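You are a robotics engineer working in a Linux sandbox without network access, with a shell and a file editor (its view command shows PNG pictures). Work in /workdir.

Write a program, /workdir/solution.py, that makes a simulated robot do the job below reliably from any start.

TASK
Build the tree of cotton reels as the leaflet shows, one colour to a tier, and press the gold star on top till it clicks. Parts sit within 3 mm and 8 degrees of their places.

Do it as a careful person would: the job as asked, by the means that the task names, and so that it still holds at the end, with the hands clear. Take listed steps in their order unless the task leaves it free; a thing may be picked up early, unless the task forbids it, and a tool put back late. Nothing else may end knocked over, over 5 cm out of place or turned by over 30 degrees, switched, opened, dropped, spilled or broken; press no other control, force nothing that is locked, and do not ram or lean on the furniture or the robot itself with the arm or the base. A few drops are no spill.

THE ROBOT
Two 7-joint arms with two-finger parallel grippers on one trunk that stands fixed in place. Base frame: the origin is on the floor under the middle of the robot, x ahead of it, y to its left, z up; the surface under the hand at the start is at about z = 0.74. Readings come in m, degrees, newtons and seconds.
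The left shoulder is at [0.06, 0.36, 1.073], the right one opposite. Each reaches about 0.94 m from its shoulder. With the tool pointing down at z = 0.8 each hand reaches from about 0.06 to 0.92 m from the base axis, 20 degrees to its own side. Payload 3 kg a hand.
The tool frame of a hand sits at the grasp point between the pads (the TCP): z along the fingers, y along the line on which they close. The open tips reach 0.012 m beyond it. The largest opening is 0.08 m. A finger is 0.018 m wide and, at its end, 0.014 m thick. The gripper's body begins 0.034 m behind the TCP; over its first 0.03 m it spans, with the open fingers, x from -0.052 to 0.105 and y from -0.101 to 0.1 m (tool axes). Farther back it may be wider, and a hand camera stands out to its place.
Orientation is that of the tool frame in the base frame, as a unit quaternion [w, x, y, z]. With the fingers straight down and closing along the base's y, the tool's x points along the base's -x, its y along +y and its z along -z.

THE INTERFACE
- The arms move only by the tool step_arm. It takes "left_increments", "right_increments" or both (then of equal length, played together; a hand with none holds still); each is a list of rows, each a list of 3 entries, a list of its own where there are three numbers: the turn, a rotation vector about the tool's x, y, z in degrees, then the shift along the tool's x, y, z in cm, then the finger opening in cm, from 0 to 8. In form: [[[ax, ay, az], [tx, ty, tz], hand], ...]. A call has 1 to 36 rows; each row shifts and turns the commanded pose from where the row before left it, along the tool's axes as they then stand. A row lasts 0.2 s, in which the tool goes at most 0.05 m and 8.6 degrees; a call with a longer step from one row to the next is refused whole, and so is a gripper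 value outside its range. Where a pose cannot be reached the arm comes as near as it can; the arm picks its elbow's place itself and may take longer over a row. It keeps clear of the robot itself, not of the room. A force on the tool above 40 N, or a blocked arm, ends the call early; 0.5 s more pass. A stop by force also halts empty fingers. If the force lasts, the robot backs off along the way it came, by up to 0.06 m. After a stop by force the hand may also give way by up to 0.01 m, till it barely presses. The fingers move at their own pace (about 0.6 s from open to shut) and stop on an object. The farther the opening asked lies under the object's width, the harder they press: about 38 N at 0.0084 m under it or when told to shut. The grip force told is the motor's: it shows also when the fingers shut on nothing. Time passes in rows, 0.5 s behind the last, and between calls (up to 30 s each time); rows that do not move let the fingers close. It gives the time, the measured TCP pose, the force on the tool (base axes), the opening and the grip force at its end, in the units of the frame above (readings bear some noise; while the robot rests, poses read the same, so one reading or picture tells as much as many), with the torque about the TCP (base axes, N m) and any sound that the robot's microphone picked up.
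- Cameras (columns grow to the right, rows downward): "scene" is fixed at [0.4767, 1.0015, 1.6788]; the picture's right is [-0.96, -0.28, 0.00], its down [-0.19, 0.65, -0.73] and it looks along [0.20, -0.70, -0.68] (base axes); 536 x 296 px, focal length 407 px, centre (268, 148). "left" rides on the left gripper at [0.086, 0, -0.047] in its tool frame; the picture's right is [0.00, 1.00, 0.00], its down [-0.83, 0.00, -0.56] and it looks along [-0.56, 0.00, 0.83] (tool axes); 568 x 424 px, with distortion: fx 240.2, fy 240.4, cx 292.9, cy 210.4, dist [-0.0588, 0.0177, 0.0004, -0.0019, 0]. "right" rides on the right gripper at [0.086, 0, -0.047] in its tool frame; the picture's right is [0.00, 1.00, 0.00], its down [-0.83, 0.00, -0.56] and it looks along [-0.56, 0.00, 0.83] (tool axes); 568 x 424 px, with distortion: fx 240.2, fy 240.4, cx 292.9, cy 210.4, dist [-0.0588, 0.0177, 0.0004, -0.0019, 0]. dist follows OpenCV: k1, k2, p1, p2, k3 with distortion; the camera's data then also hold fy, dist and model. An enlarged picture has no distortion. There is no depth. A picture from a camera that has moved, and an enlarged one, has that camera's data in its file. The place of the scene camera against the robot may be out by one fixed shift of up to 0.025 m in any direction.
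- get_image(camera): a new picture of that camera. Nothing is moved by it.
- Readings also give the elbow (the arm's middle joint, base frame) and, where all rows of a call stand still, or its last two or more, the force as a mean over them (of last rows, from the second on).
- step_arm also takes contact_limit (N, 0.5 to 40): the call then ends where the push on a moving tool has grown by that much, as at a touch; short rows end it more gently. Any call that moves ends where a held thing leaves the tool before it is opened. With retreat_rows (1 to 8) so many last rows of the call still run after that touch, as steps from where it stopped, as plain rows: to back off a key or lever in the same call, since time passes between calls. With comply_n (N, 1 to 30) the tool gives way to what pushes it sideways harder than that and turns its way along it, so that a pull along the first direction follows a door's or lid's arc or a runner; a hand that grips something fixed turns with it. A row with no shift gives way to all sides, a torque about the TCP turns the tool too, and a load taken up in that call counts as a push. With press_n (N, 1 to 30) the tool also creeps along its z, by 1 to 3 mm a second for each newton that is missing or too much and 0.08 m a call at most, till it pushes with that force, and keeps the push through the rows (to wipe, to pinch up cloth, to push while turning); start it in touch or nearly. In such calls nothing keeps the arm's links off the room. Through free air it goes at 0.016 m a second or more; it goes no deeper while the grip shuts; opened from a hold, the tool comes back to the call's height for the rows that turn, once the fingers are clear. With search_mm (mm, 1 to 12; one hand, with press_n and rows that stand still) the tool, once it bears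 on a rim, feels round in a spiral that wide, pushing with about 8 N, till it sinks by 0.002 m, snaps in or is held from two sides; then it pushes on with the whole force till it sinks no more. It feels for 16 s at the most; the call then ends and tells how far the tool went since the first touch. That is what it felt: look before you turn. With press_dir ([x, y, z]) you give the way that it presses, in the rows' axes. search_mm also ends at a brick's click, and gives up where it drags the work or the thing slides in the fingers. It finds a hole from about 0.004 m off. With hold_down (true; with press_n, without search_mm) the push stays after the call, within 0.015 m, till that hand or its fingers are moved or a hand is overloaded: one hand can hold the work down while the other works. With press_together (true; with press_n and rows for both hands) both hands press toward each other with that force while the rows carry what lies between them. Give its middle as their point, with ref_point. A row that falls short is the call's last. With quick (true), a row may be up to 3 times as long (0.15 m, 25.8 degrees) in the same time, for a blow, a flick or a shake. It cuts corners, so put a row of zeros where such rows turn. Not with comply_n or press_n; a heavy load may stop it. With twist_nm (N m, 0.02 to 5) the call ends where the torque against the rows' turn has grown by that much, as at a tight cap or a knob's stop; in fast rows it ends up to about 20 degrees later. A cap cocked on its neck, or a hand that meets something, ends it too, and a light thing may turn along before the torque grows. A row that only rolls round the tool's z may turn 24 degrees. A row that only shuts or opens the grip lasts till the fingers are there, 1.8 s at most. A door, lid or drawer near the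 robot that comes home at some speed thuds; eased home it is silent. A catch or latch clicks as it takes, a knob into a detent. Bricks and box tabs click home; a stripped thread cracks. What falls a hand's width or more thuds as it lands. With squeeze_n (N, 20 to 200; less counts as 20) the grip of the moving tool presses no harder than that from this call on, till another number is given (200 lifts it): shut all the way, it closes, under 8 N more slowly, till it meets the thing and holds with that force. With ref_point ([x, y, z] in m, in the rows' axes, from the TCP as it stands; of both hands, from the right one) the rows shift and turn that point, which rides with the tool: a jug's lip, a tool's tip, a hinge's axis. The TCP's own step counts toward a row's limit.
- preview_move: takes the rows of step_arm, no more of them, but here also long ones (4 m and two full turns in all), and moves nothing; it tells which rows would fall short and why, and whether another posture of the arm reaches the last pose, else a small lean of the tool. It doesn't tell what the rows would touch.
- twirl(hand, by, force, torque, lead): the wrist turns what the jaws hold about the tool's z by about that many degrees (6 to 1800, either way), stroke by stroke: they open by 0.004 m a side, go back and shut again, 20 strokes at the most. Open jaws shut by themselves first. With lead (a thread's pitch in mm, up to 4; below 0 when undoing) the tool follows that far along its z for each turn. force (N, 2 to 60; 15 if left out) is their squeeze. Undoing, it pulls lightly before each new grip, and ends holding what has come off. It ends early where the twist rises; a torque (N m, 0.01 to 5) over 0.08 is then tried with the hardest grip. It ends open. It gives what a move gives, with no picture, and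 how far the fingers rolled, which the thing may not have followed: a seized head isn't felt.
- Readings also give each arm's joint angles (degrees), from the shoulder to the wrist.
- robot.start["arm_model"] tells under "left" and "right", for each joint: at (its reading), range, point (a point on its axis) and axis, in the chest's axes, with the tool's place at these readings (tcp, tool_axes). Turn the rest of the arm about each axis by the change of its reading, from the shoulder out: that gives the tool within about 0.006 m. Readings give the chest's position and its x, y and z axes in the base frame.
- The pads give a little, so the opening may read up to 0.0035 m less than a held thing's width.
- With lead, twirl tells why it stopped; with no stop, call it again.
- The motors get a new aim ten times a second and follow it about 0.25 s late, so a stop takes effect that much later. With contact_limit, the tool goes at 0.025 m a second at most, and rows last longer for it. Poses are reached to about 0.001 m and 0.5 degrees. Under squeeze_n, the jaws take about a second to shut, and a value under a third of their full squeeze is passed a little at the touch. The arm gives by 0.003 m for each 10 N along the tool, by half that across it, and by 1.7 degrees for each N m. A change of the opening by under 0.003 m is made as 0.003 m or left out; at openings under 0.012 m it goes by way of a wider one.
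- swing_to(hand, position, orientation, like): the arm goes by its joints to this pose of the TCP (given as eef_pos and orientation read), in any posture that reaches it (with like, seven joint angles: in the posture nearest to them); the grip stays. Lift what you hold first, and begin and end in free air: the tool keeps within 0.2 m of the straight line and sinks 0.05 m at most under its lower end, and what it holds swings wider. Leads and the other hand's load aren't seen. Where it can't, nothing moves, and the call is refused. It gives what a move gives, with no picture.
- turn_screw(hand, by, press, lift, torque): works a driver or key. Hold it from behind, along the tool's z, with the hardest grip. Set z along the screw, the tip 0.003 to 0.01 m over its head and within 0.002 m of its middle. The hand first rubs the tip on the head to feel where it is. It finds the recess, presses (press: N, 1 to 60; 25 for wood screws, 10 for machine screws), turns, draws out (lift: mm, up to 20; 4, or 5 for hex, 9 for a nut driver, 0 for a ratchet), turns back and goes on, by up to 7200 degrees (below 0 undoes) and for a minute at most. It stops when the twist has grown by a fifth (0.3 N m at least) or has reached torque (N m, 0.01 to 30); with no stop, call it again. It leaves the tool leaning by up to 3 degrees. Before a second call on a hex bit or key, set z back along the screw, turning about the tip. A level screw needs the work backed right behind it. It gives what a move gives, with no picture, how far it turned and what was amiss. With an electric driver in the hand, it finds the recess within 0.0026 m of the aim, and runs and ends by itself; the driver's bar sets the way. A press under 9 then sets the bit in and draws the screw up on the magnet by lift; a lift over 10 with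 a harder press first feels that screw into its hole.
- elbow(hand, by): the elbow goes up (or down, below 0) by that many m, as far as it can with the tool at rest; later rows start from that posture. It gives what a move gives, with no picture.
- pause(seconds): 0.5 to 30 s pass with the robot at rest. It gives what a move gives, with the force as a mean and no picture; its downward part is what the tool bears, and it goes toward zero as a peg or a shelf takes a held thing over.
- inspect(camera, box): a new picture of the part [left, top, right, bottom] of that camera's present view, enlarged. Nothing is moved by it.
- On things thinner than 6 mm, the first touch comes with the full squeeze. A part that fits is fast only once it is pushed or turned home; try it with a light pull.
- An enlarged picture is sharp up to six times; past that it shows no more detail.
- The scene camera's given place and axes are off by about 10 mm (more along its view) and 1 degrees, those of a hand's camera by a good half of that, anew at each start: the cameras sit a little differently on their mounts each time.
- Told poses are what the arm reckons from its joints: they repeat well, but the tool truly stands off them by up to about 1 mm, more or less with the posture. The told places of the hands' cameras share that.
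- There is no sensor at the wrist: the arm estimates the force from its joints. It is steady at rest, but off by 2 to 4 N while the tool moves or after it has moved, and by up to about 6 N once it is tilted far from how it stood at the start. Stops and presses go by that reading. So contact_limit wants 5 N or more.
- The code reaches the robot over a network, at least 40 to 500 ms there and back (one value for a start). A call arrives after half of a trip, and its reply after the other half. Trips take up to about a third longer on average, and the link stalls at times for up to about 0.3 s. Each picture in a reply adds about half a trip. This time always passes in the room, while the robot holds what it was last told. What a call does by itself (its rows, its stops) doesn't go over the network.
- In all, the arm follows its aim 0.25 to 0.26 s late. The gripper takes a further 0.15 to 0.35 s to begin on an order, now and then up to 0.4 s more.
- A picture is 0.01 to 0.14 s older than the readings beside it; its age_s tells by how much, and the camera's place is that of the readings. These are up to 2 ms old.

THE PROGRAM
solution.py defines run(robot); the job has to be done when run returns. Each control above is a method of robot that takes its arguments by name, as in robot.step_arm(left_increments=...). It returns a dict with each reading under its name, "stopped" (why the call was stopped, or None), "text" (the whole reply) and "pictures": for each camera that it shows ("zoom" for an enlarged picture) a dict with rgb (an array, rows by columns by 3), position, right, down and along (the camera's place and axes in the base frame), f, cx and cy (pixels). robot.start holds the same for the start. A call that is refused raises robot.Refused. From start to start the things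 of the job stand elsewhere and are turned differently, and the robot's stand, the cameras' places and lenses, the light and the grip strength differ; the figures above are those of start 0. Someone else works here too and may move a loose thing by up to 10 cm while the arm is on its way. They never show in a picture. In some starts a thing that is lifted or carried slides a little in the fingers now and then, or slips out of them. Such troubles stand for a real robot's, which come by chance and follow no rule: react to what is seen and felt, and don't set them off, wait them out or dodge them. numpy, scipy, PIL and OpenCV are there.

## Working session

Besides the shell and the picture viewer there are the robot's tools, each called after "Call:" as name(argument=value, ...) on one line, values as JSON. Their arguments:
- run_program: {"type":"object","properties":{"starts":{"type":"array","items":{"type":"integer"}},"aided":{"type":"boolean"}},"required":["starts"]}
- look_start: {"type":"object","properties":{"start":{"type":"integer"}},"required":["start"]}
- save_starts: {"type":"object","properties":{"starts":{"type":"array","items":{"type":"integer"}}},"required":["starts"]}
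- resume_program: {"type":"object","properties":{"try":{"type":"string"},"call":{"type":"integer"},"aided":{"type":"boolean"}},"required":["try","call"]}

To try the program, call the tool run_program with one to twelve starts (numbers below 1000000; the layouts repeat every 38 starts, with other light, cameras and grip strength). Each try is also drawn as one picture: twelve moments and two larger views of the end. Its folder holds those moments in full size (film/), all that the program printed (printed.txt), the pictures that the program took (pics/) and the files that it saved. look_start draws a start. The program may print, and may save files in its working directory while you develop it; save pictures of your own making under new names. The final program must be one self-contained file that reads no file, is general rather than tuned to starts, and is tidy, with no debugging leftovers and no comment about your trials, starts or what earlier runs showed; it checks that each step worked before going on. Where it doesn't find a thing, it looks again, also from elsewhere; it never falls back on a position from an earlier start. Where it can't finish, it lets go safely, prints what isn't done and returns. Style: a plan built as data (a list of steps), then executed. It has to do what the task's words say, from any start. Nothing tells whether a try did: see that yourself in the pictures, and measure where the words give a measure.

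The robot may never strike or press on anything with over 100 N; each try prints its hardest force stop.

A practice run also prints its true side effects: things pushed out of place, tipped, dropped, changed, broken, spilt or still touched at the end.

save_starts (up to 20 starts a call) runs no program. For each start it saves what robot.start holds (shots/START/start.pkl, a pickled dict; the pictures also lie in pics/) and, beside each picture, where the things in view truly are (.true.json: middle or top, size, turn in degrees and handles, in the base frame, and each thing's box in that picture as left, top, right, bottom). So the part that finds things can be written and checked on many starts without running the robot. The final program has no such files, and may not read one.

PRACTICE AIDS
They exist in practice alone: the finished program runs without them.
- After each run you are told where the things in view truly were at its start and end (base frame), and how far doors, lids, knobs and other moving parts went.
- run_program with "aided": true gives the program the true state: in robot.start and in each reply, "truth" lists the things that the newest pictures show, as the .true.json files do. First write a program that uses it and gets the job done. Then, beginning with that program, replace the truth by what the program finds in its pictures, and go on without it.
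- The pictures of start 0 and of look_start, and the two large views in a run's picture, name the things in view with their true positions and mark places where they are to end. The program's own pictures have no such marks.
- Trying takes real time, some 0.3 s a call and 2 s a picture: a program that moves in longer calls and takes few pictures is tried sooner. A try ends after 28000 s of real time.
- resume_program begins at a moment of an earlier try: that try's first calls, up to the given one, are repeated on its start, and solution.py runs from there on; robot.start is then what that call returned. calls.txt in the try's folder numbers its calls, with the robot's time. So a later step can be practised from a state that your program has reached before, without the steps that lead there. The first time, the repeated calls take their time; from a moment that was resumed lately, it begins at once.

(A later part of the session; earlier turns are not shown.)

```bash
cd /workdir && cat src/60_planning.py src/70_scene.py
```

```text
# ---------------------------------------------------------------------------------------------
# Choosing grasps
# ---------------------------------------------------------------------------------------------

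MAP_LOW, MAP_SIZE, MAP_CELL = np.array([0.0, -0.9]), np.array([650, 900]), 0.002
EVERYWHERE = np.ones(MAP_SIZE, bool)
MARGINS = (0.002, 0.004, 0.008, 0.012)
ROOM_COSTS = (np.inf, 4.0, 1.5, 0.4, 0.0)   # by the number of margins that are kept
CLUTTER_HEIGHT, UNSEEN_HEIGHT = 0.045, SMALL_TIER.height
TILTS = (0, 8, 15, 22, 28, -10, -20, -28, -35, -42, -48)
FAR_TILTS, EASY_TILT = (15, 22, 28, 33, 38, 43, -22, -28, -35, -42, -48), 28
PAD_CORNER, PAD_OVERLAP = np.array([0.009, 0.0, 0.012]), 0.0035
GRIP_GAPS, RELEASE_GAP = (0.018, 0.010), 0.010


def map_cells(points):
    cells = np.clip(np.round((points[..., :2] - MAP_LOW) / MAP_CELL).astype(int), 0, MAP_SIZE - 1)
    return cells[..., 0], cells[..., 1]


def map_points(z):
    return np.insert(np.moveaxis(np.indices(MAP_SIZE), 0, -1) * MAP_CELL + MAP_LOW, 2, z, axis=-1)


def fill_hull(image, points, value):
    hull = cv2.convexHull(np.round(16 * (np.asarray(points)[:, 1::-1] - MAP_LOW[::-1]) / MAP_CELL).astype(np.int32))
    return cv2.fillConvexPoly(image, hull, value, shift=4)


def distance_to(cells):
    """How far each cell of the map is from the nearest of these."""
    return cv2.distanceTransform((~cells).astype(np.uint8), cv2.DIST_L2, 5) * MAP_CELL


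def between(points):
    """The cells of the map that the points surround."""
    return fill_hull(np.zeros(MAP_SIZE, np.uint8), points, 1) > 0


def grown(image, by):
    width = 2 * round(by / MAP_CELL) + 1
    return cv2.dilate(image, cv2.getStructuringElement(cv2.MORPH_ELLIPSE, (width, width)))


class Ground:
    """How high the table is built up at each place, by the known parts and by whatever else is there."""

    def __init__(self, table, parts, bare=EVERYWHERE, allowed=EVERYWHERE, headroom=0.012):
        self.table, self.allowed, self.headroom = table, allowed, headroom
        heights = np.full(MAP_SIZE, table, np.float32)
        solids = [part.pose.apply(solid.corners) for part in parts for solid in part.shape.solids]
        for points in sorted(solids, key=lambda points: points[:, 2].max()):
            fill_hull(heights, points, points[:, 2].max())
        self.covered = heights > table + 0.001
        self.clutter = ~bare & (distance_to(self.covered) > 0.008)
        self.layers = [grown(heights, margin) + margin / 2 for margin in MARGINS]

    def cost(self, points):
        """What speaks against bringing these points down from above: infinite if they would touch a part."""
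        cells = map_cells(points)
        kept = sum(bool(np.all(points[:, 2] > layer[cells])) for layer in self.layers)
        in_clutter = np.sum(self.clutter[cells] & (points[:, 2] < self.table + CLUTTER_HEIGHT))
        return ROOM_COSTS[kept * self.allowed[cells].all()] + min(3.0, in_clutter / 20)

    def lift(self, points, unseen=UNSEEN_HEIGHT):
        """How far these points have to rise to pass over the parts, and over unseen things of that height."""
        tops = np.maximum(self.layers[-1][map_cells(points)], self.table + unseen)
        return float(np.max(tops + self.headroom - points[:, 2]))


def stance_cost(hand, stance, opening, ground):
    if not hand.reaches(stance):
        return np.inf
    stretch, roll, bend = hand.wrist(stance)
    awkward = max(0.0, stretch - 0.69) * 50 + max(0.0, roll - 60, -185 - roll) / 25 + max(0.0, 15 - bend) / 10
    failures = sum(stance.is_like(other) for other in hand.failed)
    return abs(stance.tilt) / 25 + abs(roll) / 150 + awkward + 2 * failures + ground.cost(hand.body(stance, opening))


def hand_yaws(hand, point, first=0.0, spacing=15.0):
    """The yaws, a spacing apart from the first, through which the wrist can roll at that point."""
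    ends = hand.heading(point) + hand.side * np.array(ROLL_RANGE)
    return first + spacing * np.arange(np.ceil((ends.min() - first) / spacing), (ends.max() - first) / spacing)


def pinches(part, to_drag):
    """Where a part can be taken: a cost, the point, its width there, and the hand's yaw if that matters."""
    shape, pose = part.shape, part.pose
    along = bearing(pose.R[:, 2]) if pose.lean > 8 else None
    if shape is STAR:
        if abs(pose.R[2, 1]) < 0.3:
            yield 0.0, pose.apply(shape.grip_heights[0] * UP), shape.grip_width, bearing(pose.R[:, 1]) - 90
        if pose.lean > 45:
            yield 0.0, pose.apply(FOOT_HEIGHT / 2 * UP), 2 * FOOT_RADIUS, along
        elif to_drag:
            yield 3.0, pose.apply((shape.height - 0.004) * UP), 0.0125, None
    elif shape.pegs or along is None:
        for rank, height in enumerate(shape.grip_heights):
            yield 0.7 * rank, pose.apply(height * UP), shape.grip_width, along
    else:
        for cost, rise in ((0.0, 0.003 * UP), (0.7, 0.007 * UP)):
            for share in (0.25, 0.5, 0.75):
                yield cost, pose.apply(share * shape.height * UP) + rise, shape.grip_width, along
            if abs(pose.lean - 90) < 15:
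                yield cost, part.middle + rise, shape.height, along + 90


Grasp = namedtuple("Grasp", "cost stance width opening")


def by_the_tips(point, yaw, tilt):
    """The stance that has the point just inside the foremost corner of the pads."""
    way = np.sign(tilt)
    corner = hand_axes(yaw, tilt) @ (PAD_CORNER * [-way, 1, 1])
    return Stance(point + way * PAD_OVERLAP * level(yaw) - corner, yaw, tilt)


def grasps(hand, part, ground, to_drag=False):
    """The ways in which the hand could take the part, the easiest first."""
    own, found = Ground(ground.table, [part]), []
    stance_at, tilts = (by_the_tips, FAR_TILTS) if to_drag else (Stance, TILTS)
    for extra, point, width, facing in pinches(part, to_drag):
        yaws = hand_yaws(hand, point) if facing is None else hand_yaws(hand, point, facing, 180.0)
        for stance in (stance_at(point, yaw, tilt) for yaw in yaws for tilt in tilts):
            for rank, opening in enumerate(width + gap for gap in GRIP_GAPS):
                cost = extra + 1.5 * rank + stance_cost(hand, stance, opening, ground)
                if cost < np.inf and own.cost(hand.body(stance, opening)) < np.inf:
                    found.append(Grasp(cost, stance, width, opening))
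                    break
    return sorted(found, key=lambda grasp: grasp.cost)


@dataclass(frozen=True, eq=False)
class Goal:
    """Where a part is to be put. With sway it may be let go leaning by that much, and turned any way."""
    pose: Pose
    sway: float = 0.0
    dragged: bool = False   # it is drawn there over the table

    def fixes_turn(self, shape):
        return bool(shape.period) and not self.sway


def standing_stances(hand, held, goal):
    """The (cost, stance) pairs that stand the held part on the goal."""
    axis = DOWN @ held.pose.R[:, 2]
    erect = round(float(np.degrees(np.arctan2(axis[0], axis[2]))), 2)
    if abs(axis[1]) > np.sin(np.radians(8 + goal.sway / 2)):
        return
    for lean in {0.0, goal.sway / 2, goal.sway}:
        tilt = erect - np.copysign(lean, erect)
        spot = goal.pose.p + held.shape.radius * np.sin(np.radians(lean)) * UP
        turned = goal.pose.yaw - bearing(hand_axes(0.0, tilt) @ held.pose.R[:, 0])
        if lean <= abs(erect) and -52 < tilt < (33 if goal.sway else 30):
            for yaw in hand_yaws(hand, spot, *(turned, held.shape.period) * goal.fixes_turn(held.shape)):
                yield lean / 15, Stance(spot - hand_axes(yaw, tilt) @ held.pose.p, yaw, tilt)


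def lying_stances(hand, held, goal):
    """The (cost, stance) pairs that lay the held reel on the goal, with either end first."""
    axis, middle = DOWN @ held.pose.R[:, 2], Part(held.shape, goal.pose).middle
    tilt = 0.0 if abs(axis[1]) > 0.7 else round(float(wrap(np.degrees(np.arctan2(axis[0], axis[2])) - 90, 180)), 2)
    turned = bearing(goal.pose.R[:, 2]) - bearing(hand_axes(0.0, tilt) @ held.pose.R[:, 2])
    for yaw in hand_yaws(hand, middle, turned, 180.0):
        yield 0.0, Stance(middle - hand_axes(yaw, tilt) @ held.middle, yaw, tilt)


def placings(hand, held, width, goal, ground):
    """The (cost, stance) pairs in which the hand could put what it holds on the goal."""
    stances = lying_stances if goal.pose.lean > 45 else standing_stances
    costs = ((cost + stance_cost(hand, stance, width + RELEASE_GAP, ground), stance) for cost, stance in stances(hand, held, goal))
    return [pair for pair in costs if pair[0] < np.inf]


def best_placing(options, yaw, sparing):
    """The best of the placings for a hand that comes with that yaw. If sparing, it turns as little as may be."""
    per_degree = 1 / 8 if sparing else 1 / 200
    return min(((cost + per_degree * abs(stance.yaw - yaw), stance) for cost, stance in options),
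               key=lambda pair: pair[0], default=(np.inf, None))


Carry = namedtuple("Carry", "cost hand part grasp goal")
NO_CARRY = Carry(np.inf, None, None, None, None)


def cheapest(carries):
    return min(carries, key=lambda carry: carry.cost, default=NO_CARRY)


def best_carry(hand, part, options, goal, ground):
    """The best of the hand's grasp options for bringing the part to the goal."""
    best, known, fixed = NO_CARRY, {}, goal.fixes_turn(part.shape)
    for grasp in options:
        if grasp.cost >= best.cost:
            break
        held = part.held_at(grasp.stance.pose)
        key = tuple(np.round(np.r_[1000 * held.pose.p, 100 * held.pose.R[:, 2], fixed * grasp.stance.yaw]))
        if key not in known:
            known[key] = placings(hand, held, grasp.width, goal, ground)
        cost = grasp.cost + best_placing(known[key], grasp.stance.yaw, fixed)[0]
        if cost < best.cost:
            best = Carry(cost, hand, part, grasp, goal)
    return best


class Planner:
    """Finds carries for one part among the things that stand round it."""

    def __init__(self, scene, part):
        self.scene, self.part, self.ground = scene, part, scene.ground(without=part)
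        self.options = self.grasps(part)

    def grasps(self, part):
        return {hand: grasps(hand, part, self.ground) for hand in self.scene.hands}

    def carry(self, goal, part=None):
        """The best carry to the goal: of the part where it is, or as it would be at another place."""
        options = self.grasps(part) if part else self.options
        return cheapest(best_carry(hand, part or self.part, options[hand], goal, self.ground) for hand in options)

    def spots(self, near, count):
        """Goals on the bare table, other than where the part stands."""
        part = self.part
        spots = (spot for spot in self.scene.free_spots(part.shape, near, self.ground)
                 if part.fallen or apart(spot.p, part.middle) > 0.03)
        return [Goal(spot, part.shape.sway * part.fallen) for spot in islice(spots, count)]

    def relay(self, goal):
        """A carry to a free spot, from which the part can be taken on to the goal."""
        shoulders = np.mean([hand.shoulder for hand in self.scene.hands], axis=0)
        best = NO_CARRY
        for spot in self.spots(np.average([goal.pose.p, self.part.middle, shoulders], 0, [2, 2, 1]), 16):
            first = self.carry(spot)
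            if first.cost < best.cost:
                onward = self.carry(goal, Part(self.part.shape, spot.pose))
                best = cheapest([best, first._replace(cost=max(first.cost, onward.cost + 1.0))])
            if best.cost < 3.0:
                break
        return best

    def turn_round(self):
        """A carry that lays a fallen reel on a free spot, pointing so that it can be stood up there."""
        shape, best = self.part.shape, NO_CARRY
        for spot, way in product(self.spots(self.part.middle, 8), range(0, 180, 45)):
            laid = Part(shape, resting(shape, turn("z", way) @ turn("y", 90)).shifted(spot.pose.p))
            first = self.carry(Goal(laid.pose))
            if first.cost < best.cost:
                best = cheapest([best, first._replace(cost=first.cost + self.carry(spot, laid).cost)])
        return best

    def drag(self):
        """A carry that draws a part at the end of an arm's reach toward the shoulder, by the fingertips."""
        part, ground, carries = self.part, self.ground, []
        room = distance_to(ground.covered | ground.clutter)
        for hand in self.scene.hands:
            for grasp, swing in product(grasps(hand, part, ground, to_drag=True)[:12], (0, 25, -25, 50, -50)):
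                for length in np.arange(0.01, 0.065, 0.005):
                    shift = -length * level(hand.heading(part.middle) + swing)
                    if (room[map_cells(part.corners + shift)].min() < 0.003
                            or stance_cost(hand, grasp.stance.shifted(shift), grasp.opening, ground) == np.inf):
                        break
                    cost = grasp.cost - 50 * length * np.cos(np.radians(swing))
                    carries.append(Carry(cost, hand, part, grasp, Goal(part.pose.shifted(shift), dragged=True)))
        return cheapest(carries)

    def is_far(self):
        """Whether the part would be hard to reach even with nothing round it."""
        alone = Ground(self.ground.table, [])
        return not any(abs(grasp.stance.tilt) <= EASY_TILT
                       for hand in self.scene.hands for grasp in grasps(hand, self.part, alone))

    def toward(self, goal):
        """The easiest carry that gets the part to the goal, or nearer to getting there."""
        best = self.carry(goal)
        if best.cost > 3.5:
            best = cheapest([best, self.relay(goal)])
        if best.cost > 8 and self.part.fallen and not self.part.shape.period:
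            best = cheapest([best, self.turn_round()])
        if best is NO_CARRY or (best.cost > 3.5 and self.is_far()):
            best = cheapest([best, self.drag()])
        return best


# ---------------------------------------------------------------------------------------------
# Keeping track of the table
# ---------------------------------------------------------------------------------------------

SWEEP = (0.28, 0.08, -0.08, -0.28)   # sideways places at which the table is looked over
SWEEP_AHEAD, SWEEP_DISTANCE, SWEEP_RADIUS = 0.74, 0.30, 0.30
LEEWAY = 0.115                       # how far a hand may stick out beyond the places of the parts
HELD_FAST = np.array([0.0003, 0.0003, 0.0003, 0.3, 0.3, 0.5])
HELD_LOOSELY = np.array([0.004, 0.0007, 0.004, 1.0, 8.0, 3.0])
SLIDES = (*product((0, 0.005, 0.01), [0], [0]), *product((0, 0.004), (-4, 4), [0]),   # drop, roll and pitch
          *product((0, 0.006), [0], (-12, 12, -25, 25)))
SIGHTS = ((0, 0), (0.04, 0), (0, 0.05), (0, -0.05), (0.08, 0), (0, 0.1), (0, -0.1), (0.12, 0), (0.05, 0.13), (0.05, -0.13))

Look = namedtuple("Look", "view hiding hand centre radius")


class Scene:
    """What is known of the table and the parts, and how the hands get about over them and look."""

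    def __init__(self, robot):
        self.hands = [Hand(robot, name) for name in ("left", "right")]
        self.active = self.hands[1]
        self.table = 0.74
        self.bare = np.zeros(MAP_SIZE, bool)
        self.tree = []    # the base and all that has been seated, from the bottom up
        self.loose = []
        self.stood = []   # places where parts have been seen on the table: all between them is table

    def ground(self, without=None):
        allowed = distance_to(between(self.stood + [hand.rest.p for hand in self.hands] + [np.zeros(3)])) < LEEWAY
        return Ground(self.table, self.others(without), self.bare, allowed, 0.05 if self.missing() else 0.012)

    def others(self, part=None):
        return [other for other in self.tree + self.loose if other is not part]

    def disc(self, shape):
        return next(part for part in self.tree if part.shape is shape)

    def about(self, shape):
        return [part for part in self.loose if part.shape is shape]

    def due(self, shape):
        """How many parts of that shape should be lying about."""
        placed = self.tree + [hand.held for hand in self.hands if hand.held]
        return KIT[shape] - sum(part.shape is shape for part in placed)

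    def missing(self):
        return [shape for shape in KIT if len(self.about(shape)) < self.due(shape)]

    def free_spots(self, shape, near, ground):
        """Places on the bare table with room for a part of that shape, the roomy ones near that point first."""
        points = map_points(self.table)[::5, ::5]
        inland = distance_to(~between(self.stood))[::5, ::5] - max(0.0, shape.radius - REEL_RADIUS)
        room = (inland > 0) * distance_to(ground.covered | ground.clutter)[::5, ::5] - shape.radius
        rank = np.linalg.norm((points - near)[..., :2], axis=-1) - 3 * np.minimum(room, 0.04) - np.minimum(inland, 0.05)
        spots = []
        for point in points[room > 0.012][np.argsort(rank[room > 0.012])]:
            if all(apart(point, spot) > 0.04 for spot in spots):
                spots.append(point)
                yield upright(*point, self.tree[0].pose.yaw)

    # Getting about

    def nearer_hand(self, point):
        holders = [hand for hand in self.hands if hand.held]
        return min(holders or self.hands, key=lambda hand: apart(hand.shoulder, point) - 0.1 * (hand is self.active))

    def above(self, hand, stance):
        """The stance, raised until the hand and its load are clear of everything."""
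        return stance.shifted(max(0.0, self.ground().lift(hand.outline(stance))) * UP)

    def travel(self, hand, goal):
        """Rises as far as needed, crosses over and comes down to the goal. The other hand makes way.

        A load rises on a slope and only as the way asks, so that it never hangs higher than it must.
        """
        if hand is not self.active:
            self.park()
            self.active = hand
        ground, way = self.ground(), [hand.aim, *hand.aim.steps_to(goal, 0.7 * CARRY_SHIFT if hand.held else ROW_SHIFT)]
        climbs = np.array([apart(stance.p, hand.aim.p) if hand.held else UNSEEN_HEIGHT for stance in way])
        needs = [stance.p[2] + ground.lift(hand.outline(stance), min(climb, UNSEEN_HEIGHT))
                 for stance, climb in zip(map(hand.drawn_in, way), climbs)]
        heights = [np.max(needs - np.maximum(0.0, climbs - climb)) for climb in climbs]
        hand.move(*(hand.drawn_in(stance.at_least(height)) for stance, height in zip(way, heights)), goal)

    def park(self):
        self.travel(self.active, self.active.rest)
        self.active.unwind()

    def look(self, centre, radius, distance=0.24, swing=0.0, tilt=-20.0, hand=None):
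        """Brings a hand's camera to face the centre and takes a picture of what lies round it."""
        hand = hand or self.nearer_hand(centre)
        self.travel(hand, hand.drawn_in(self.above(hand, hand.viewpoint(centre, distance, swing, tilt))))
        return Look(hand.look(centre + circle(radius + 0.03)), hand.in_the_way(), hand, centre, radius)

    def sweep(self, swing=0.0):
        """Looks that together cover the table in front of the robot."""
        for y in SWEEP:
            hand, centre = self.hands[y < 0], np.array([SWEEP_AHEAD, y, self.table])
            yield self.look(centre, SWEEP_RADIUS, SWEEP_DISTANCE, swing - hand.heading(centre), hand=hand)

    # The base, and the cameras' true places

    def find_base(self):
        for look in chain(self.sweep(), self.sweep(40.0)):
            pose = find_base_roughly(look.view, look.centre, look.radius, look.hiding)
            if pose:
                self.tree = [Part(BASE, upright(*pose.p[:2], self.table, wrap(pose.yaw, BASE.period)))]
                return
        raise Trouble("the base is nowhere to be seen")

    def calibrate(self, hand):
        """Learns the camera's true place and colour cast, and the table's height, from views of the base."""
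        base, first, sightings = self.tree[0], hand is self.hands[0], []
        for swing, tilt in ((0, -20), (45, -5), (0, 15), (-45, -5)):
            look = self.look(base.pose.apply(BASE.deck * UP), 0.1, 0.25, swing, tilt, hand)
            pose = find_base_roughly(look.view, base.pose.p, 0.07, look.hiding)
            if pose:
                pose = pose @ upright(0, 0, 0, BASE.period * round((base.pose.yaw - pose.yaw) / BASE.period))
                sightings.append((look.view, fit(look.view, Part(BASE, pose), look.hiding, ROUGHLY)))
        if len(sightings) < 3 or any(seen.score < GOOD_FIT for _, seen in sightings):
            raise Trouble(f"the {hand.name} camera has lost sight of the base")
        mount, pose, miss = solve_mount(sightings, base.pose, 0.02 if first else 0.0005)
        if miss > 0.0007:
            raise Trouble(f"the {hand.name} camera's views of the base do not agree")
        view, seen = sightings[0]
        wood = sample(view.tint, view.project(seen.pose.apply(circle(0.05, BASE.deck, 90)))[None])
        hand.mount, hand.cast = mount, hand.cast + np.median(wood[0], axis=0) - WOOD_TINT
        self.table = pose.p[2] if first else (self.table + pose.p[2]) / 2
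        base.pose = upright(*pose.p[:2], self.table, pose.yaw)

    # The tree

    def follow_disc(self, view, hiding, disc):
        """Fits a disc of the tree in the view and moves the tree along. Tells whether it fitted."""
        seen = fit_on_ground(view, disc, self.others(disc) + hiding)
        if seen.score > GOOD_FIT:
            self.move_disc(disc, seen.pose)
        return seen.score > GOOD_FIT

    def move_disc(self, disc, pose):
        """The whole tree shifts with a disc, but only what rides on it turns with it."""
        centre, shift, turned = disc.pose.p, (pose.p - disc.pose.p) * [1, 1, 0], pose.yaw - disc.pose.yaw
        for number, part in enumerate(self.tree):
            by = turned if number >= self.tree.index(disc) else 0.0
            part.pose = upright(*(centre + shift + turn("z", by) @ (part.pose.p - centre)), part.pose.yaw + by)

    def locate_tree(self):
        """Looks down on the tree for the place and turn of each disc. Gives the look that showed them."""
        discs = [part for part in self.tree if part.shape.pegs]
        top = discs[-1]
        for swing, distance, radius in ((0, 0.24, 0.1), (0, 0.30, 0.22), (45, 0.30, 0.22), (-45, 0.36, 0.22)):
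            look = self.look(top.pose.p, radius, distance, swing)
            if not self.follow_disc(look.view, look.hiding, top):
                for found in likely_parts(look.view, [top.shape], top.pose.p, 0.15)[:1]:
                    turned = wrap(found.pose.yaw - top.pose.yaw, top.shape.period)
                    self.move_disc(discs[0], upright(*found.pose.p, discs[0].pose.yaw + turned))
            elif all([self.follow_disc(look.view, look.hiding, disc) for disc in discs]):
                return look
        raise Trouble("the tree cannot be made out")

    # Loose parts

    def take_stock(self, look):
        """Notes the loose parts and the bare table that a look shows."""
        view, hiding = look.view, self.tree + look.hiding
        shapes = [shape for shape in KIT if self.due(shape)]
        if not shapes:
            return
        found = find_standing(view, shapes, look.centre, look.radius, hiding + [part for part in self.loose if part.fallen])
        for part in found:
            self.stood.append(part.middle)
            self.bare |= between(part.middle + circle(part.shape.radius + 0.008))
        earlier = [part for part in self.loose if not any(part.meets(other) for other in found)]
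        for part in [part for part in earlier if apart(part.middle, look.centre) < look.radius]:
            if has_gone(view, part, hiding + found + [other for other in earlier if other is not part]):
                earlier.remove(part)
        self.loose = [part for part in found + earlier if part.shape in shapes]
        self.note_bare(look)

    def note_bare(self, look):
        """Marks where the look shows the colour that the table has round the base."""
        view, hand, points = look.view, look.hand, map_points(self.table)
        drawn = draw(view, self.others() + look.hiding, np.zeros(2, int), view.size)
        pixels = view.project(points)
        shown = sample(cv2.erode((drawn.owner < 0).astype(np.float32), np.ones((7, 7))), pixels) > 0.9
        tint = sample(cv2.GaussianBlur(view.tint, (0, 0), 1.5), pixels)
        ring = np.abs(np.linalg.norm(points - self.tree[0].pose.p, axis=-1) - BASE.radius - 0.03) < 0.015
        if hand.table_tint is None and np.sum(shown & ring) > 300:
            hand.table_tint = np.median(tint[shown & ring], axis=0)
        if hand.table_tint is not None:
            self.bare[shown] = np.linalg.norm(tint[shown] - hand.table_tint, axis=-1) < 0.13

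    def look_round(self, point, distance=0.24, swing=0.0):
        look = self.look(np.array([*point[:2], self.table]), 0.14, distance, swing)
        self.take_stock(look)
        return look

    def search(self, near):
        """Looks for missing parts, however they lie: round that point, on the tree, then all over the table."""

        def looks():
            for swing, point in product((0.0, 50.0), (near, self.tree[0].pose.p)):
                yield self.look_round(point, 0.30, swing)
            for look in chain(self.sweep(), self.sweep(40.0), self.sweep(-40.0)):
                self.take_stock(look)
                yield look

        heights = np.arange(0.0, self.tree[-1].pose.p[2] - self.table + POST_HEIGHT + 0.03, 0.02)
        for look in looks():
            for shape in self.missing():
                while shape in self.missing():
                    part = find_fallen(look.view, shape, look.centre, look.radius, heights, self.others() + look.hiding)
                    if not (part and self.confirm(part)):
                        break
            if not self.missing():
                return

    def confirm(self, part):
        """Takes a fallen part for found if a closer look from another side shows it at the same place."""
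        look = self.look(part.middle, part.shape.radius + 0.02, 0.22, -35.0)
        others, before = self.others() + look.hiding, part.middle
        seen = fit_on_ground(look.view, part, others)
        part.pose = seen.pose
        if not is_there(look.view, part, seen.score, others) or np.linalg.norm(part.middle - before) > 0.015:
            return False
        ray = look.view.pose.p - part.middle
        part.pose = part.pose.shifted(ray / ray[2] * max(0.0, self.table - part.corners[:, 2].min()))
        self.loose.append(part)
        self.stood.append(part.middle)
        return True

    def look_at(self, hand, part):
        """Fits a part in a picture that the hand takes from where it is."""
        view = hand.look(np.vstack([part.corners, part.middle + circle(part.shape.radius + 0.012)]))
        return fit_on_ground(view, part, self.others(part) + hand.in_the_way())

    # What a hand holds

    def check_grip(self, hand):
        """Looks whether the held part has slid in the fingers, and notes how it now sits."""
        fingers, part = hand.in_the_way()
        view = hand.look(np.vstack([part.corners, part.pose.apply(circle(part.shape.radius + 0.005, -0.008))]))
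        others, pivot = self.others() + [fingers], upright(*hand.pose.p, hand.aim.yaw)
        best = fit(view, part, others, HELD_FAST, 0.001, pivot)
        best = best._replace(score=best.score + 0.06)
        for drop, roll, pitch in SLIDES:
            slid = replace(part, pose=pivot.nudged([0, 0, -drop, roll, pitch, 0]) @ pivot.inverse() @ part.pose)
            best = max(best, fit(view, slid, others, HELD_LOOSELY, 0.004, pivot), key=lambda each: each.score)
            if best.score > 0.7:
                break
        if best.score > GOOD_FIT:
            hand.held.pose = hand.pose.inverse() @ best.pose

    def sight(self, hand, place, disc):
        """A stance close above the place from which the camera sees the disc's beads past the hand's load."""
        beads = disc.pose.apply(np.array(disc.shape.beads))
        best, most = self.above(hand, place), -1
        for ahead, aside in SIGHTS:
            stance = self.above(hand, place.shifted(turn("z", place.yaw) @ [ahead, aside, 0]))
            camera, parts = hand.camera(stance.pose), [disc, *self.tree, *hand.in_the_way(stance.pose)]
            pixels = np.round(camera.project(beads[camera.shows(beads, 15)])).astype(int)
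            count = sum(np.all(draw(camera, parts, pixel - 2, pixel + 3).owner == 0)
                        and draw(camera, parts, pixel, pixel + 1).colour[0, 0] == RED for pixel in pixels)
            if hand.reaches(stance) and count > most:
                best, most = stance, count
            if most >= min(3, len(beads) - 1):
                break
        return best
```

```bash
cd /workdir && cat src/80_job.py
```

```text
# ---------------------------------------------------------------------------------------------
# The job
# ---------------------------------------------------------------------------------------------

ATTEMPTS = 10
TOUCH, BUMP = 7.0, 10.0
FIRM_IN_FINGERS, FIRM = 18.0, 36.0


class Builder:
    def __init__(self, robot):
        self.scene = Scene(robot)
        self.clicked = False

    def carry_out(self, step):
        """Does a step of the plan, and after a mishap does it again. Tells whether it got done."""
        for attempt in range(ATTEMPTS):
            try:
                if attempt:
                    self.recover()
                step.action(self, *step.details)
                return True
            except Trouble as trouble:
                print(f"Trouble: {trouble}")
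        return False

    def recover(self):
        scene, where = self.scene, self.scene.active.pose.p
        self.free_hand()
        if scene.stood:
            scene.locate_tree()
            if scene.missing():
                scene.search(where)

    # The steps of the plan

    def get_bearings(self):
        self.scene.find_base()
        for hand in self.scene.hands:
            self.scene.calibrate(hand)

    def find_parts(self):
        for look in self.scene.sweep():
            self.scene.take_stock(look)
        if self.scene.missing():
            self.scene.search(self.scene.tree[0].pose.p)

    def fit_part(self, shape, disc_shape, socket):
        """Takes a loose part of that shape and seats it, by way of free spots if it has to."""
        disc = self.scene.disc(disc_shape)
        for _ in range(8):
            goal = self.socket_goal(disc, socket)
            if any(Part(shape, goal.pose).meets(part) for part in self.scene.tree if part.shape is shape):
                return
            carry = self.choose_carry(shape, goal)
            self.pick(carry)
            if carry.goal is goal:
                self.seat(carry.hand, disc, socket)
            elif carry.goal.dragged:
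                self.drag(carry)
            else:
                self.set_down(carry.hand, carry.goal)
        raise Trouble(f"the {shape.name} gets no nearer to its place")

    def check_reels(self, reel, disc_shape):
        """Looks whether each peg of the disc still has its reel, and fills any that is empty."""
        scene = self.scene
        look = scene.locate_tree()
        for part in [part for part in scene.tree if part.shape is reel]:
            if has_gone(look.view, part, scene.others(part) + look.hiding):
                scene.tree.remove(part)
        for peg in range(len(disc_shape.pegs)):
            self.fit_part(reel, disc_shape, peg)

    def cap(self, cover, disc_shape):
        """Puts a tier or the star on the post of a disc. Work on a tier may turn it, so it is lined up first."""
        if disc_shape is not BASE:
            self.true_up(disc_shape)
        self.fit_part(cover, disc_shape, POST)

    def true_up(self, shape):
        """Turns a tier by the tip of its post until it lines up with the base."""
        scene, tier = self.scene, self.scene.disc(shape)
        for _ in range(5):
            scene.locate_tree()
            error = wrap(scene.tree[0].pose.yaw - tier.pose.yaw, shape.period)
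            tip = tier.pose.apply((shape.height + 0.004) * UP)
            if abs(error) < 1.2 or any(np.linalg.norm(part.middle - tip) < 0.03 for part in scene.loose):
                return
            hand = min(scene.hands, key=lambda hand: apart(hand.shoulder, tip))
            self.close_in(hand, Stance(tip, hand.heading(tip), 0.0), 2 * POST_RADIUS + RELEASE_GAP)
            hand.set_opening(0.0)
            hand.move(replace(hand.aim, yaw=hand.aim.yaw + error))
            scene.move_disc(tier, tier.pose @ upright(0, 0, 0, error))
            self.let_go(hand)
        raise Trouble(f"the {shape.name} does not line up with the base")

    def press_star(self):
        """Unless it has clicked already, pushes the star home with the fingertips on its two level arms."""
        scene, star = self.scene, self.scene.disc(STAR)
        if not self.clicked:
            arms = star.pose.apply((STAR.grip_heights[0] + 0.012) * UP)
            hand = min(scene.hands, key=lambda hand: apart(hand.shoulder, arms))
            hand.opening = 0.024
            over = scene.above(hand, Stance(arms, wrap(star.pose.yaw, 180), 0.0))
            scene.travel(hand, over)
            hand.trim(over, 0.0005)
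            hand.heard = ""
            hand.lower(hand.pose.p[2] - arms[2] + 0.02, FIRM, shift=0.002)
            self.listen(hand)
            hand.move(over)
        if not self.clicked:
            raise Trouble("the star has not clicked")

    def stand_clear(self):
        self.scene.park()

    # Choosing

    def socket_goal(self, disc, socket):
        """Where a part ends that goes on that peg of the disc, or on its post."""
        at = (disc.shape.deck + POST_HEIGHT) * UP if socket == POST else disc.shape.pegs[socket]
        return Goal(upright(*disc.pose.apply(at), self.scene.tree[0].pose.yaw))

    def choose_carry(self, shape, goal):
        """The next carry toward getting a part of that shape to the goal, after a fresh look."""
        scene = self.scene

        def effort(part):
            crowding = sum(max(0.0, 0.045 + other.shape.radius - apart(part.middle, other.middle)) for other in scene.others(part))
            return not part.fallen, apart(part.middle, goal.pose.p) + 5 * crowding

        if not scene.about(shape):
            raise Trouble(f"no {shape.name} is to be seen")
        expected = min(scene.about(shape), key=effort).middle
        scene.look_round(expected)
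        part = min(scene.about(shape), key=lambda part: apart(part.middle, expected), default=None)
        if part is None or apart(part.middle, expected) > 0.14:
            raise Trouble(f"the {shape.name} has gone from its place")
        planner = Planner(scene, part)
        carry = planner.toward(goal)
        if carry is NO_CARRY and planner.is_far() and not part.fallen:
            raise Trouble(f"the {shape.name} is out of reach")
        return self.make_room(part) if carry is NO_CARRY else carry

    def make_room(self, blocked):
        """A carry that takes a neighbour away from a part that neither hand can get at."""
        scene = self.scene
        top = max(number for number, part in enumerate(scene.tree) if part.shape.pegs)
        movable = [part for part in scene.loose + scene.tree[top + 1:] if part is not blocked]
        for part in sorted(movable, key=lambda part: apart(part.middle, blocked.middle) - part.shape.radius)[:4]:
            planner = Planner(scene, part)
            carry = cheapest(planner.carry(spot) for spot in planner.spots(part.middle, 30)
                             if apart(spot.pose.p, blocked.middle) > part.shape.radius + 0.12)
            if carry is not NO_CARRY and apart(part.middle, blocked.middle) < part.shape.radius + 0.1:
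                if part in scene.tree:
                    scene.tree.remove(part)
                    scene.loose.append(part)
                return carry
        raise Trouble(f"neither hand can get at the {blocked.shape.name}")

    # Handling

    def close_in(self, hand, stance, opening):
        """Brings the open fingers down to the stance."""
        hand.opening = opening
        over = self.scene.above(hand, stance)
        self.scene.travel(hand, over)
        hand.trim(over, 0.0007)
        if hand.lower(over.p[2] - stance.p[2], BUMP) and hand.pose.p[2] > stance.p[2] + 0.003:
            hand.failed.append(stance)
            raise Trouble("something is in the way of the fingers")

    def pick(self, carry):
        scene, hand, part, grasp = self.scene, carry.hand, carry.part, carry.grasp
        hand.opening = grasp.opening
        scene.travel(hand, scene.above(hand, grasp.stance))
        seen = scene.look_at(hand, part)
        if seen.score < GOOD_FIT:
            scene.loose.remove(part)
            hand.failed.append(grasp.stance)
            raise Trouble(f"the {part.shape.name} is no longer where it was")
        tool, part.pose = seen.pose @ part.pose.inverse() @ grasp.stance.pose, seen.pose
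        yaw = grasp.stance.yaw + wrap(bearing(tool.R[:, 1]) - 90 - grasp.stance.yaw)
        self.close_in(hand, Stance(tool.p, yaw, grasp.stance.tilt), grasp.opening)
        hand.set_opening(0.0)
        if abs(hand.width - grasp.width + 0.001) > 0.003:
            hand.failed.append(grasp.stance)
            raise Trouble(f"the fingers have not closed on the {part.shape.name}")
        seen = scene.look_at(hand, part)
        scene.loose.remove(part)
        hand.held = Part(part.shape, seen.pose if seen.score > 0.3 else part.pose).held_at(hand.pose)
        hand.grip = hand.width

    def drag(self, carry):
        """Draws the held part over the table to its goal and leaves it there."""
        hand, part = carry.hand, carry.part
        hand.move(hand.aim.shifted((carry.goal.pose.p - part.pose.p) * [1, 1, 0]), shift=0.004)
        self.let_go(hand, replace(part, pose=carry.goal.pose))

    def placing(self, hand, goal, keep_yaw=False):
        """The best stance in which the hand can put what it holds on the goal."""
        options = placings(hand, hand.held, hand.width, goal, self.scene.ground())
        stance = best_placing(options, hand.aim.yaw, keep_yaw or goal.fixes_turn(hand.held.shape))[1]
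        if stance is None:
            raise Trouble(f"the {hand.held.shape.name} cannot be put there as it sits in the fingers")
        return stance

    def take_aim(self, hand, disc, socket):
        """Looks at the held part and at the disc from close by. Gives the stance that seats the part."""
        scene = self.scene
        for _ in range(4):
            scene.travel(hand, scene.sight(hand, self.placing(hand, self.socket_goal(disc, socket)), disc))
            scene.check_grip(hand)
            if not scene.follow_disc(hand.look(disc.corners), hand.in_the_way(), disc):
                scene.locate_tree()
                continue
            place = self.placing(hand, self.socket_goal(disc, socket), keep_yaw=True)
            if abs(place.yaw - hand.aim.yaw) < 10 and abs(place.tilt - hand.aim.tilt) < 3:
                return place
        raise Trouble("the part cannot be lined up with its place")

    def seat(self, hand, disc, socket):
        """Puts the held part on its peg or post, lets go, and looks whether it has stayed there."""
        scene, shape = self.scene, hand.held.shape
        if not any(self.slip_over(hand, disc, socket, feel=attempt > 0) for attempt in range(4)):
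            raise Trouble(f"the {shape.name} does not go down over its place")
        goal, now = self.socket_goal(disc, socket).pose, hand.pose @ hand.held.pose
        part = Part(shape, upright(*goal.p[:2], max(goal.p[2], now.p[2]), now.yaw))
        self.let_go(hand, part)
        seen = scene.look_at(hand, part)
        scene.loose.remove(part)
        if seen.score < GOOD_FIT or np.linalg.norm(seen.pose.p - part.pose.p) > 0.004:
            raise Trouble(f"the {shape.name} has not stayed in its place")
        scene.tree.append(Part(shape, upright(*goal.p, seen.pose.yaw)))

    def slip_over(self, hand, disc, socket, feel):
        """Lowers the held part over its peg or post. Tells whether it went down; if not, it is lifted again."""
        entry = SPIGOT_HEIGHT if socket == POST else PEG_HEIGHT
        place = self.take_aim(hand, disc, socket)
        over = self.scene.above(hand, place)

        def short():
            return hand.pose.p[2] - place.p[2]

        self.scene.travel(hand, over)
        hand.heard = ""
        if not hand.lower(over.p[2] - place.p[2] - entry - 0.004, BUMP):
            hand.trim(place, 0.00035)
            hand.lower(entry + 0.01, TOUCH, shift=0.003)
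            if feel and abs(short() - entry) < 0.003:
                hand.feel_for_hole()
            if hand.held.shape is STAR and short() < entry - 0.003:
                if not self.listen(hand):
                    hand.lower(short() + 0.008, FIRM_IN_FINGERS, shift=0.002)
                    self.listen(hand)
                return True
            if 0.003 < short() < entry - 0.002:
                hand.lower(short() + 0.006, TOUCH, shift=0.003)
            if short() < 0.003:
                return True
        hand.move(hand.aim.at_least(over.p[2]))
        return False

    def listen(self, hand):
        self.clicked |= "snap" in hand.heard or "click" in hand.heard
        return self.clicked

    def set_down(self, hand, goal):
        """Puts the held part on a free spot of the table."""
        scene = self.scene
        scene.travel(hand, scene.above(hand, self.placing(hand, goal)))
        scene.check_grip(hand)
        place = self.placing(hand, goal)
        scene.travel(hand, scene.above(hand, place))
        if not hand.lower(hand.aim.p[2] - place.p[2] - 0.006, BUMP):
            hand.lower(0.014, TOUCH, shift=0.003)
        if hand.pose.p[2] > place.p[2] + 0.005:
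            hand.failed.append(place)
            raise Trouble("the spot is not free")
        self.let_go(hand, Part(hand.held.shape, goal.pose, fallen=goal.pose.lean > 45))

    def let_go(self, hand, left=None):
        """Opens the fingers and lifts them clear. Left is the part as it then stands."""
        hand.ease()
        hand.held = None
        self.scene.loose += [left] * bool(left)
        hand.set_opening(hand.width + RELEASE_GAP)
        hand.move(hand.drawn_in(self.scene.above(hand, hand.aim)))

    def free_hand(self):
        """Leaves the working hand empty and clear of everything. What it holds goes on the table."""
        scene, hand = self.scene, self.scene.active
        if not hand.held:
            return self.let_go(hand)
        hand.move(hand.drawn_in(scene.above(hand, hand.aim)))
        shape, ground = hand.held.shape, scene.ground()
        spots = list(islice(scene.free_spots(shape, hand.pose.p, ground), 30))
        lying = [resting(shape, turn("z", way) @ turn("y", 90)) for way in range(0, 180, 45) if not shape.period]
        goals = [Goal(spot, shape.sway) for spot in spots] + [Goal(pose.shifted(spot.p)) for spot in spots for pose in lying]
        for goal in goals:
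            if placings(hand, hand.held, hand.width, goal, ground):
                return self.set_down(hand, goal)
        raise Trouble(f"there is no place to put the {shape.name} down")


Step = namedtuple("Step", "text action details")


def make_plan():
    plan = [Step("find the base", Builder.get_bearings, ()), Step("find the parts", Builder.find_parts, ())]
    for disc, reel, cover in LEAFLET:
        far_first = sorted(range(len(disc.pegs)), key=lambda peg: -disc.pegs[peg][0])
        plan += [Step(f"put {reel.name} {number} of {len(far_first)} on the {disc.name}", Builder.fit_part, (reel, disc, peg))
                 for number, peg in enumerate(far_first, 1)]
        plan.append(Step(f"see that the {disc.name} has all its reels", Builder.check_reels, (reel, disc)))
        plan.append(Step(f"put the {cover.name} on the post of the {disc.name}", Builder.cap, (cover, disc)))
        if cover is not STAR:
            plan.append(Step(f"line the {cover.name} up with the base", Builder.true_up, (cover,)))
    return plan + [Step("press the star till it clicks", Builder.press_star, ()),
                   Step("take the hands clear", Builder.stand_clear, ())]


def run(robot):
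    builder, plan = Builder(robot), make_plan()
    for number, step in enumerate(plan):
        if not builder.carry_out(step):
            print("Not done: " + "; ".join(later.text for later in plan[number:]))
            with suppress(Trouble):
                builder.free_hand()
                builder.stand_clear()
            return
        print(f"Done: {step.text}")
```

```bash
cd /workdir && grep -n "DRAG" runs/016_*/printed.txt | cut -c1-330; sed -n 765,800p runs/016_start13/printed.txt | cut -c1-330; ls runs/016_start13
```

```text
runs/016_start13/printed.txt:544: choose_carry(small tier Goal([0.7445 0.1207 0.8596] y-0.0 l0.0)) = Carry(-0.93 right <small tier [ 0.8792 -0.0388  0.7394] y4.4 l0.0> St([ 0.87   -0.0441  0.7875] y30.0 t33.0) w0.020 o0.038 -> Goal([ 0.8233 -0.0607  0.7394] y4.4 l0.0 DRAG))  [2.1s]
runs/016_start13/printed.txt:776: choose_carry(star Goal([0.7443 0.1208 0.9126] y-0.1 l0.0)) = Carry(2.26 right <star [ 0.9259 -0.1499  0.7394] y-23.3 l0.0> St([ 0.9157 -0.1526  0.8046] y15.0 t33.0) w0.013 o0.030 -> Goal([ 0.8676 -0.1641  0.7394] y-23.3 l0.0 DRAG))  [0.9s]
runs/016_start13/printed.txt:807: choose_carry(star Goal([0.7443 0.1208 0.9126] y0.0 l0.0)) = Carry(1.49 right <star [ 0.9353 -0.1479  0.7394] y-4.9 l0.0> St([ 0.9239 -0.1468  0.786 ] y175.1 t-48.0) w0.057 o0.075 -> Goal([ 0.8862 -0.138   0.7394] y-4.9 l0.0 DRAG))  [0.8s]
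runs/016_start20/printed.txt:540: choose_carry(small tier Goal([0.7447 0.1203 0.8594] y0.0 l0.0)) = Carry(2.62 right <small tier [ 0.8999 -0.0411  0.7392] y0.9 l0.0> St([ 0.8885 -0.0411  0.7885] y180.0 t-48.0) w0.020 o0.038 -> Goal([ 0.8685 -0.0734  0.7392] y0.9 l0.0 DRAG))  [1.0s]
runs/016_start22/printed.txt:554: choose_carry(small tier Goal([0.7442 0.1214 0.8601] y0.3 l0.0)) = Carry(1.71 right <small tier [ 0.8965 -0.0399  0.7398] y8.7 l0.0> St([ 0.8853 -0.0398  0.7857] y180.0 t-42.0) w0.020 o0.038 -> Goal([ 0.8545 -0.0559  0.7398] y8.7 l0.0 DRAG))  [1.0s]
runs/016_start22/printed.txt:737: choose_carry(star Goal([0.7438 0.1217 0.9131] y0.3 l0.0)) = Carry(-0.66 right <star [ 0.884  -0.1618  0.7401] y-35.1 l0.0> St([ 0.8749 -0.1553  0.7883] y144.9 t-42.0) w0.057 o0.075 -> Goal([ 0.8257 -0.1758  0.7401] y-35.1 l0.0 DRAG))  [1.1s]
runs/016_start32/printed.txt:864: choose_carry(star Goal([0.7445 0.1218 0.9132] y0.1 l0.0)) = Carry(-0.32 right <star [ 0.9298 -0.161   0.7401] y9.0 l0.0> St([ 0.919  -0.1628  0.7892] y9.0 t38.0) w0.057 o0.075 -> Goal([ 0.8762 -0.1733  0.7401] y9.0 l0.0 DRAG))  [0.8s]
runs/016_start6/printed.txt:751: choose_carry(star Goal([0.7443 0.1207 0.9132] y0.2 l0.0)) = Carry(-0.96 right <star [ 0.9128 -0.1621  0.74  ] y29.4 l0.0> St([ 0.9032 -0.1675  0.7891] y29.4 t38.0) w0.057 o0.075 -> Goal([ 0.8543 -0.1756  0.74  ] y29.4 l0.0 DRAG))  [0.9s]
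   #632 t0.0 inspect {'camera': 'left', 'box': [144, 45, 437, 329]}
 follow_disc(<small tier [0.7442 0.1208 0.8596] y-0.9 l0.0>) = True Fit([0.7442 0.1208 0.8594] y-0.9 l0.0 s0.85) [0.1s]
 follow_disc(<base [0.7453 0.1206 0.7396] y-0.1 l0.0>) = True Fit([0.7453 0.1206 0.7394] y-0.1 l0.0 s0.98) [0.1s]
 follow_disc(<large tier [0.7447 0.1208 0.8066] y-0.8 l0.0>) = True Fit([0.7447 0.1208 0.8066] y-0.8 l0.0 s0.91) [0.1s]
 follow_disc(<small tier [0.7443 0.1208 0.8596] y-0.8 l0.0>) = True Fit([0.7443 0.1208 0.8594] y-0.8 l0.0 s0.86) [0.1s]
   #633 t1158.0 l rows 15  -> [0.4205, 0.4897, 1.0528] F[-0.4, 0.6, -0.3] w0.0420 q[-5, -29, -14, 149, -8, 59, -13] 
   #634 t1159.9 swing_to left [0.4206, 0.4897, 1.0529] q[-3.0, -29.0, -16.0, 149.4, -9.0, 59.0, -12.3] 
   #635 t1164.3 r rows 17  -> [0.8539, -0.1689, 0.8818] F[-0.3, -0.5, 2.0] w0.0415 q[15, 59, -3, 58, 3, 54, -2] 
   #637 t0.0 inspect {'camera': 'right', 'box': [81, 0, 502, 307]}
 find_parts: <star [ 0.926 -0.15   0.739] y-23 s0.97>
 relay(Goal([0.7443 0.1208 0.9126] y-0.1 l0.0)) = Carry(inf None None None -> None)  [0.0s]
 choose_carry(star Goal([0.7443 0.1208 0.9126] y-0.1 l0.0)) = Carry(2.26 right <star [ 0.9259 -0.1499  0.7394] y-23.3 l0.0> St([ 0.9157 -0.1526  0.8046] y15.0 t33.0) w0.013 o0.030 -> Goal([ 0.8676 -0.1641  0.7394] y-23.3 l0.0 DRAG))  [0.9s]
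   #638 t1169.8 r rows 6  -> [0.9152, -0.1524, 0.837] F[-1.1, -2.4, 0.5] w0.0305 q[14, 71, -2, 52, 4, 25, -4] 
   #640 t0.0 inspect {'camera': 'right', 'box': [190, 86, 388, 268]}
 look_at(right <star [ 0.9259 -0.1499  0.7394] y-23.3 l0.0>) = Fit([ 0.9254 -0.1502  0.7403] y-22.9 l0.0 s0.97)  [0.1s]
   #641 t1173.5 r rows 3  -> [0.9153, -0.1525, 0.8373] F[-1.4, -1.9, 0.3] w0.0305 q[14, 71, -1, 52, 4, 25, -4] 
   #642 t1175.9 r rows 7 {'contact_limit': 10.0} -> [0.9146, -0.1527, 0.8058] F[-0.4, 0.2, 0.8] w0.0305 q[14, 75, -1, 48, 4, 24, -4] 
   #643 t1177.8 r rows 2  -> [0.9146, -0.1527, 0.8059] F[-1.9, 0.6, 0.0] w0.0000 q[14, 75, -1, 48, 4, 24, -4] 
Trouble: the fingers have not closed on the star
   #644 t1179.1 r rows 1  -> [0.9146, -0.1527, 0.8059] F[-1.8, 0.6, 0.1] w0.0000 q[14, 75, -1, 48, 4, 24, -4] 
   #645 t1180.6 r rows 2  -> [0.9146, -0.1527, 0.8059] F[-1.9, 0.6, 0.1] w0.0100 q[14, 75, -1, 48, 4, 24, -4] 
   #646 t1182.5 r rows 1  -> [0.9151, -0.1525, 0.8374] F[-0.5, -1.1, 0.2] w0.0100 q[14, 71, -1, 52, 4, 25, -4] 
   #647 t1187.1 r rows 18  -> [0.419, -0.489, 1.0516] F[-1.3, 1.5, -0.6] w0.0100 q[-4, -29, -15, 150, -8, 59, -13] 
   #648 t1188.2 swing_to right [0.4197, -0.4897, 1.0527] q[-1.5, -29.4, -17.5, 149.5, -9.9, 59.0, -11.8] 
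   #649 t1192.3 l rows 15  -> [0.7363, 0.1231, 1.0177] F[0.2, 0.8, 0.9] w0.0420 q[18, 49, 2, 50, -1, 96, 1] 
   #651 t0.0 inspect {'camera': 'left', 'box': [146, 47, 440, 329]}
 follow_disc(<small tier [0.7443 0.1208 0.8596] y-0.8 l0.0>) = True Fit([0.7443 0.1208 0.8592] y-0.8 l0.0 s0.85) [0.1s]
 follow_disc(<base [0.7452 0.1207 0.7396] y0.0 l0.0>) = True Fit([0.7452 0.1207 0.7394] y0.0 l0.0 s0.97) [0.1s]
 follow_disc(<large tier [0.7446 0.1209 0.8066] y-0.6 l0.0>) = True Fit([0.7446 0.1209 0.8067] y-0.6 l0.0 s0.93) [0.1s]
 follow_disc(<small tier [0.7442 0.1208 0.8596] y-0.8 l0.0>) = True Fit([0.7442 0.1208 0.8593] y-0.8 l0.0 s0.85) [0.1s]
   #652 t1196.3 l rows 3  -> [0.7362, 0.123, 1.0183] F[0.0, 0.9, 1.0] w0.0420 q[18, 49, 2, 50, -1, 96, 1] 
   #654 t0.0 inspect {'camera': 'left', 'box': [146, 47, 440, 329]}
 follow_disc(<small tier [0.7443 0.1208 0.8596] y-0.8 l0.0>) = True Fit([0.7443 0.1208 0.8593] y-0.8 l0.0 s0.84) [0.1s]
 follow_disc(<base [0.7452 0.1207 0.7396] y0.0 l0.0>) = True Fit([0.7452 0.1207 0.7394] y0.0 l0.0 s0.97) [0.1s]
 follow_disc(<large tier [0.7446 0.1209 0.8066] y-0.6 l0.0>) = True Fit([0.7446 0.1209 0.8067] y-0.6 l0.0 s0.92) [0.1s]
 follow_disc(<small tier [0.7443 0.1208 0.8596] y-0.8 l0.0>) = True Fit([0.7443 0.1208 0.8593] y-0.8 l0.0 s0.83) [0.1s]
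bare47.png
calls.txt
film
film.png
log.pkl
pics
printed.txt
solution.py
```

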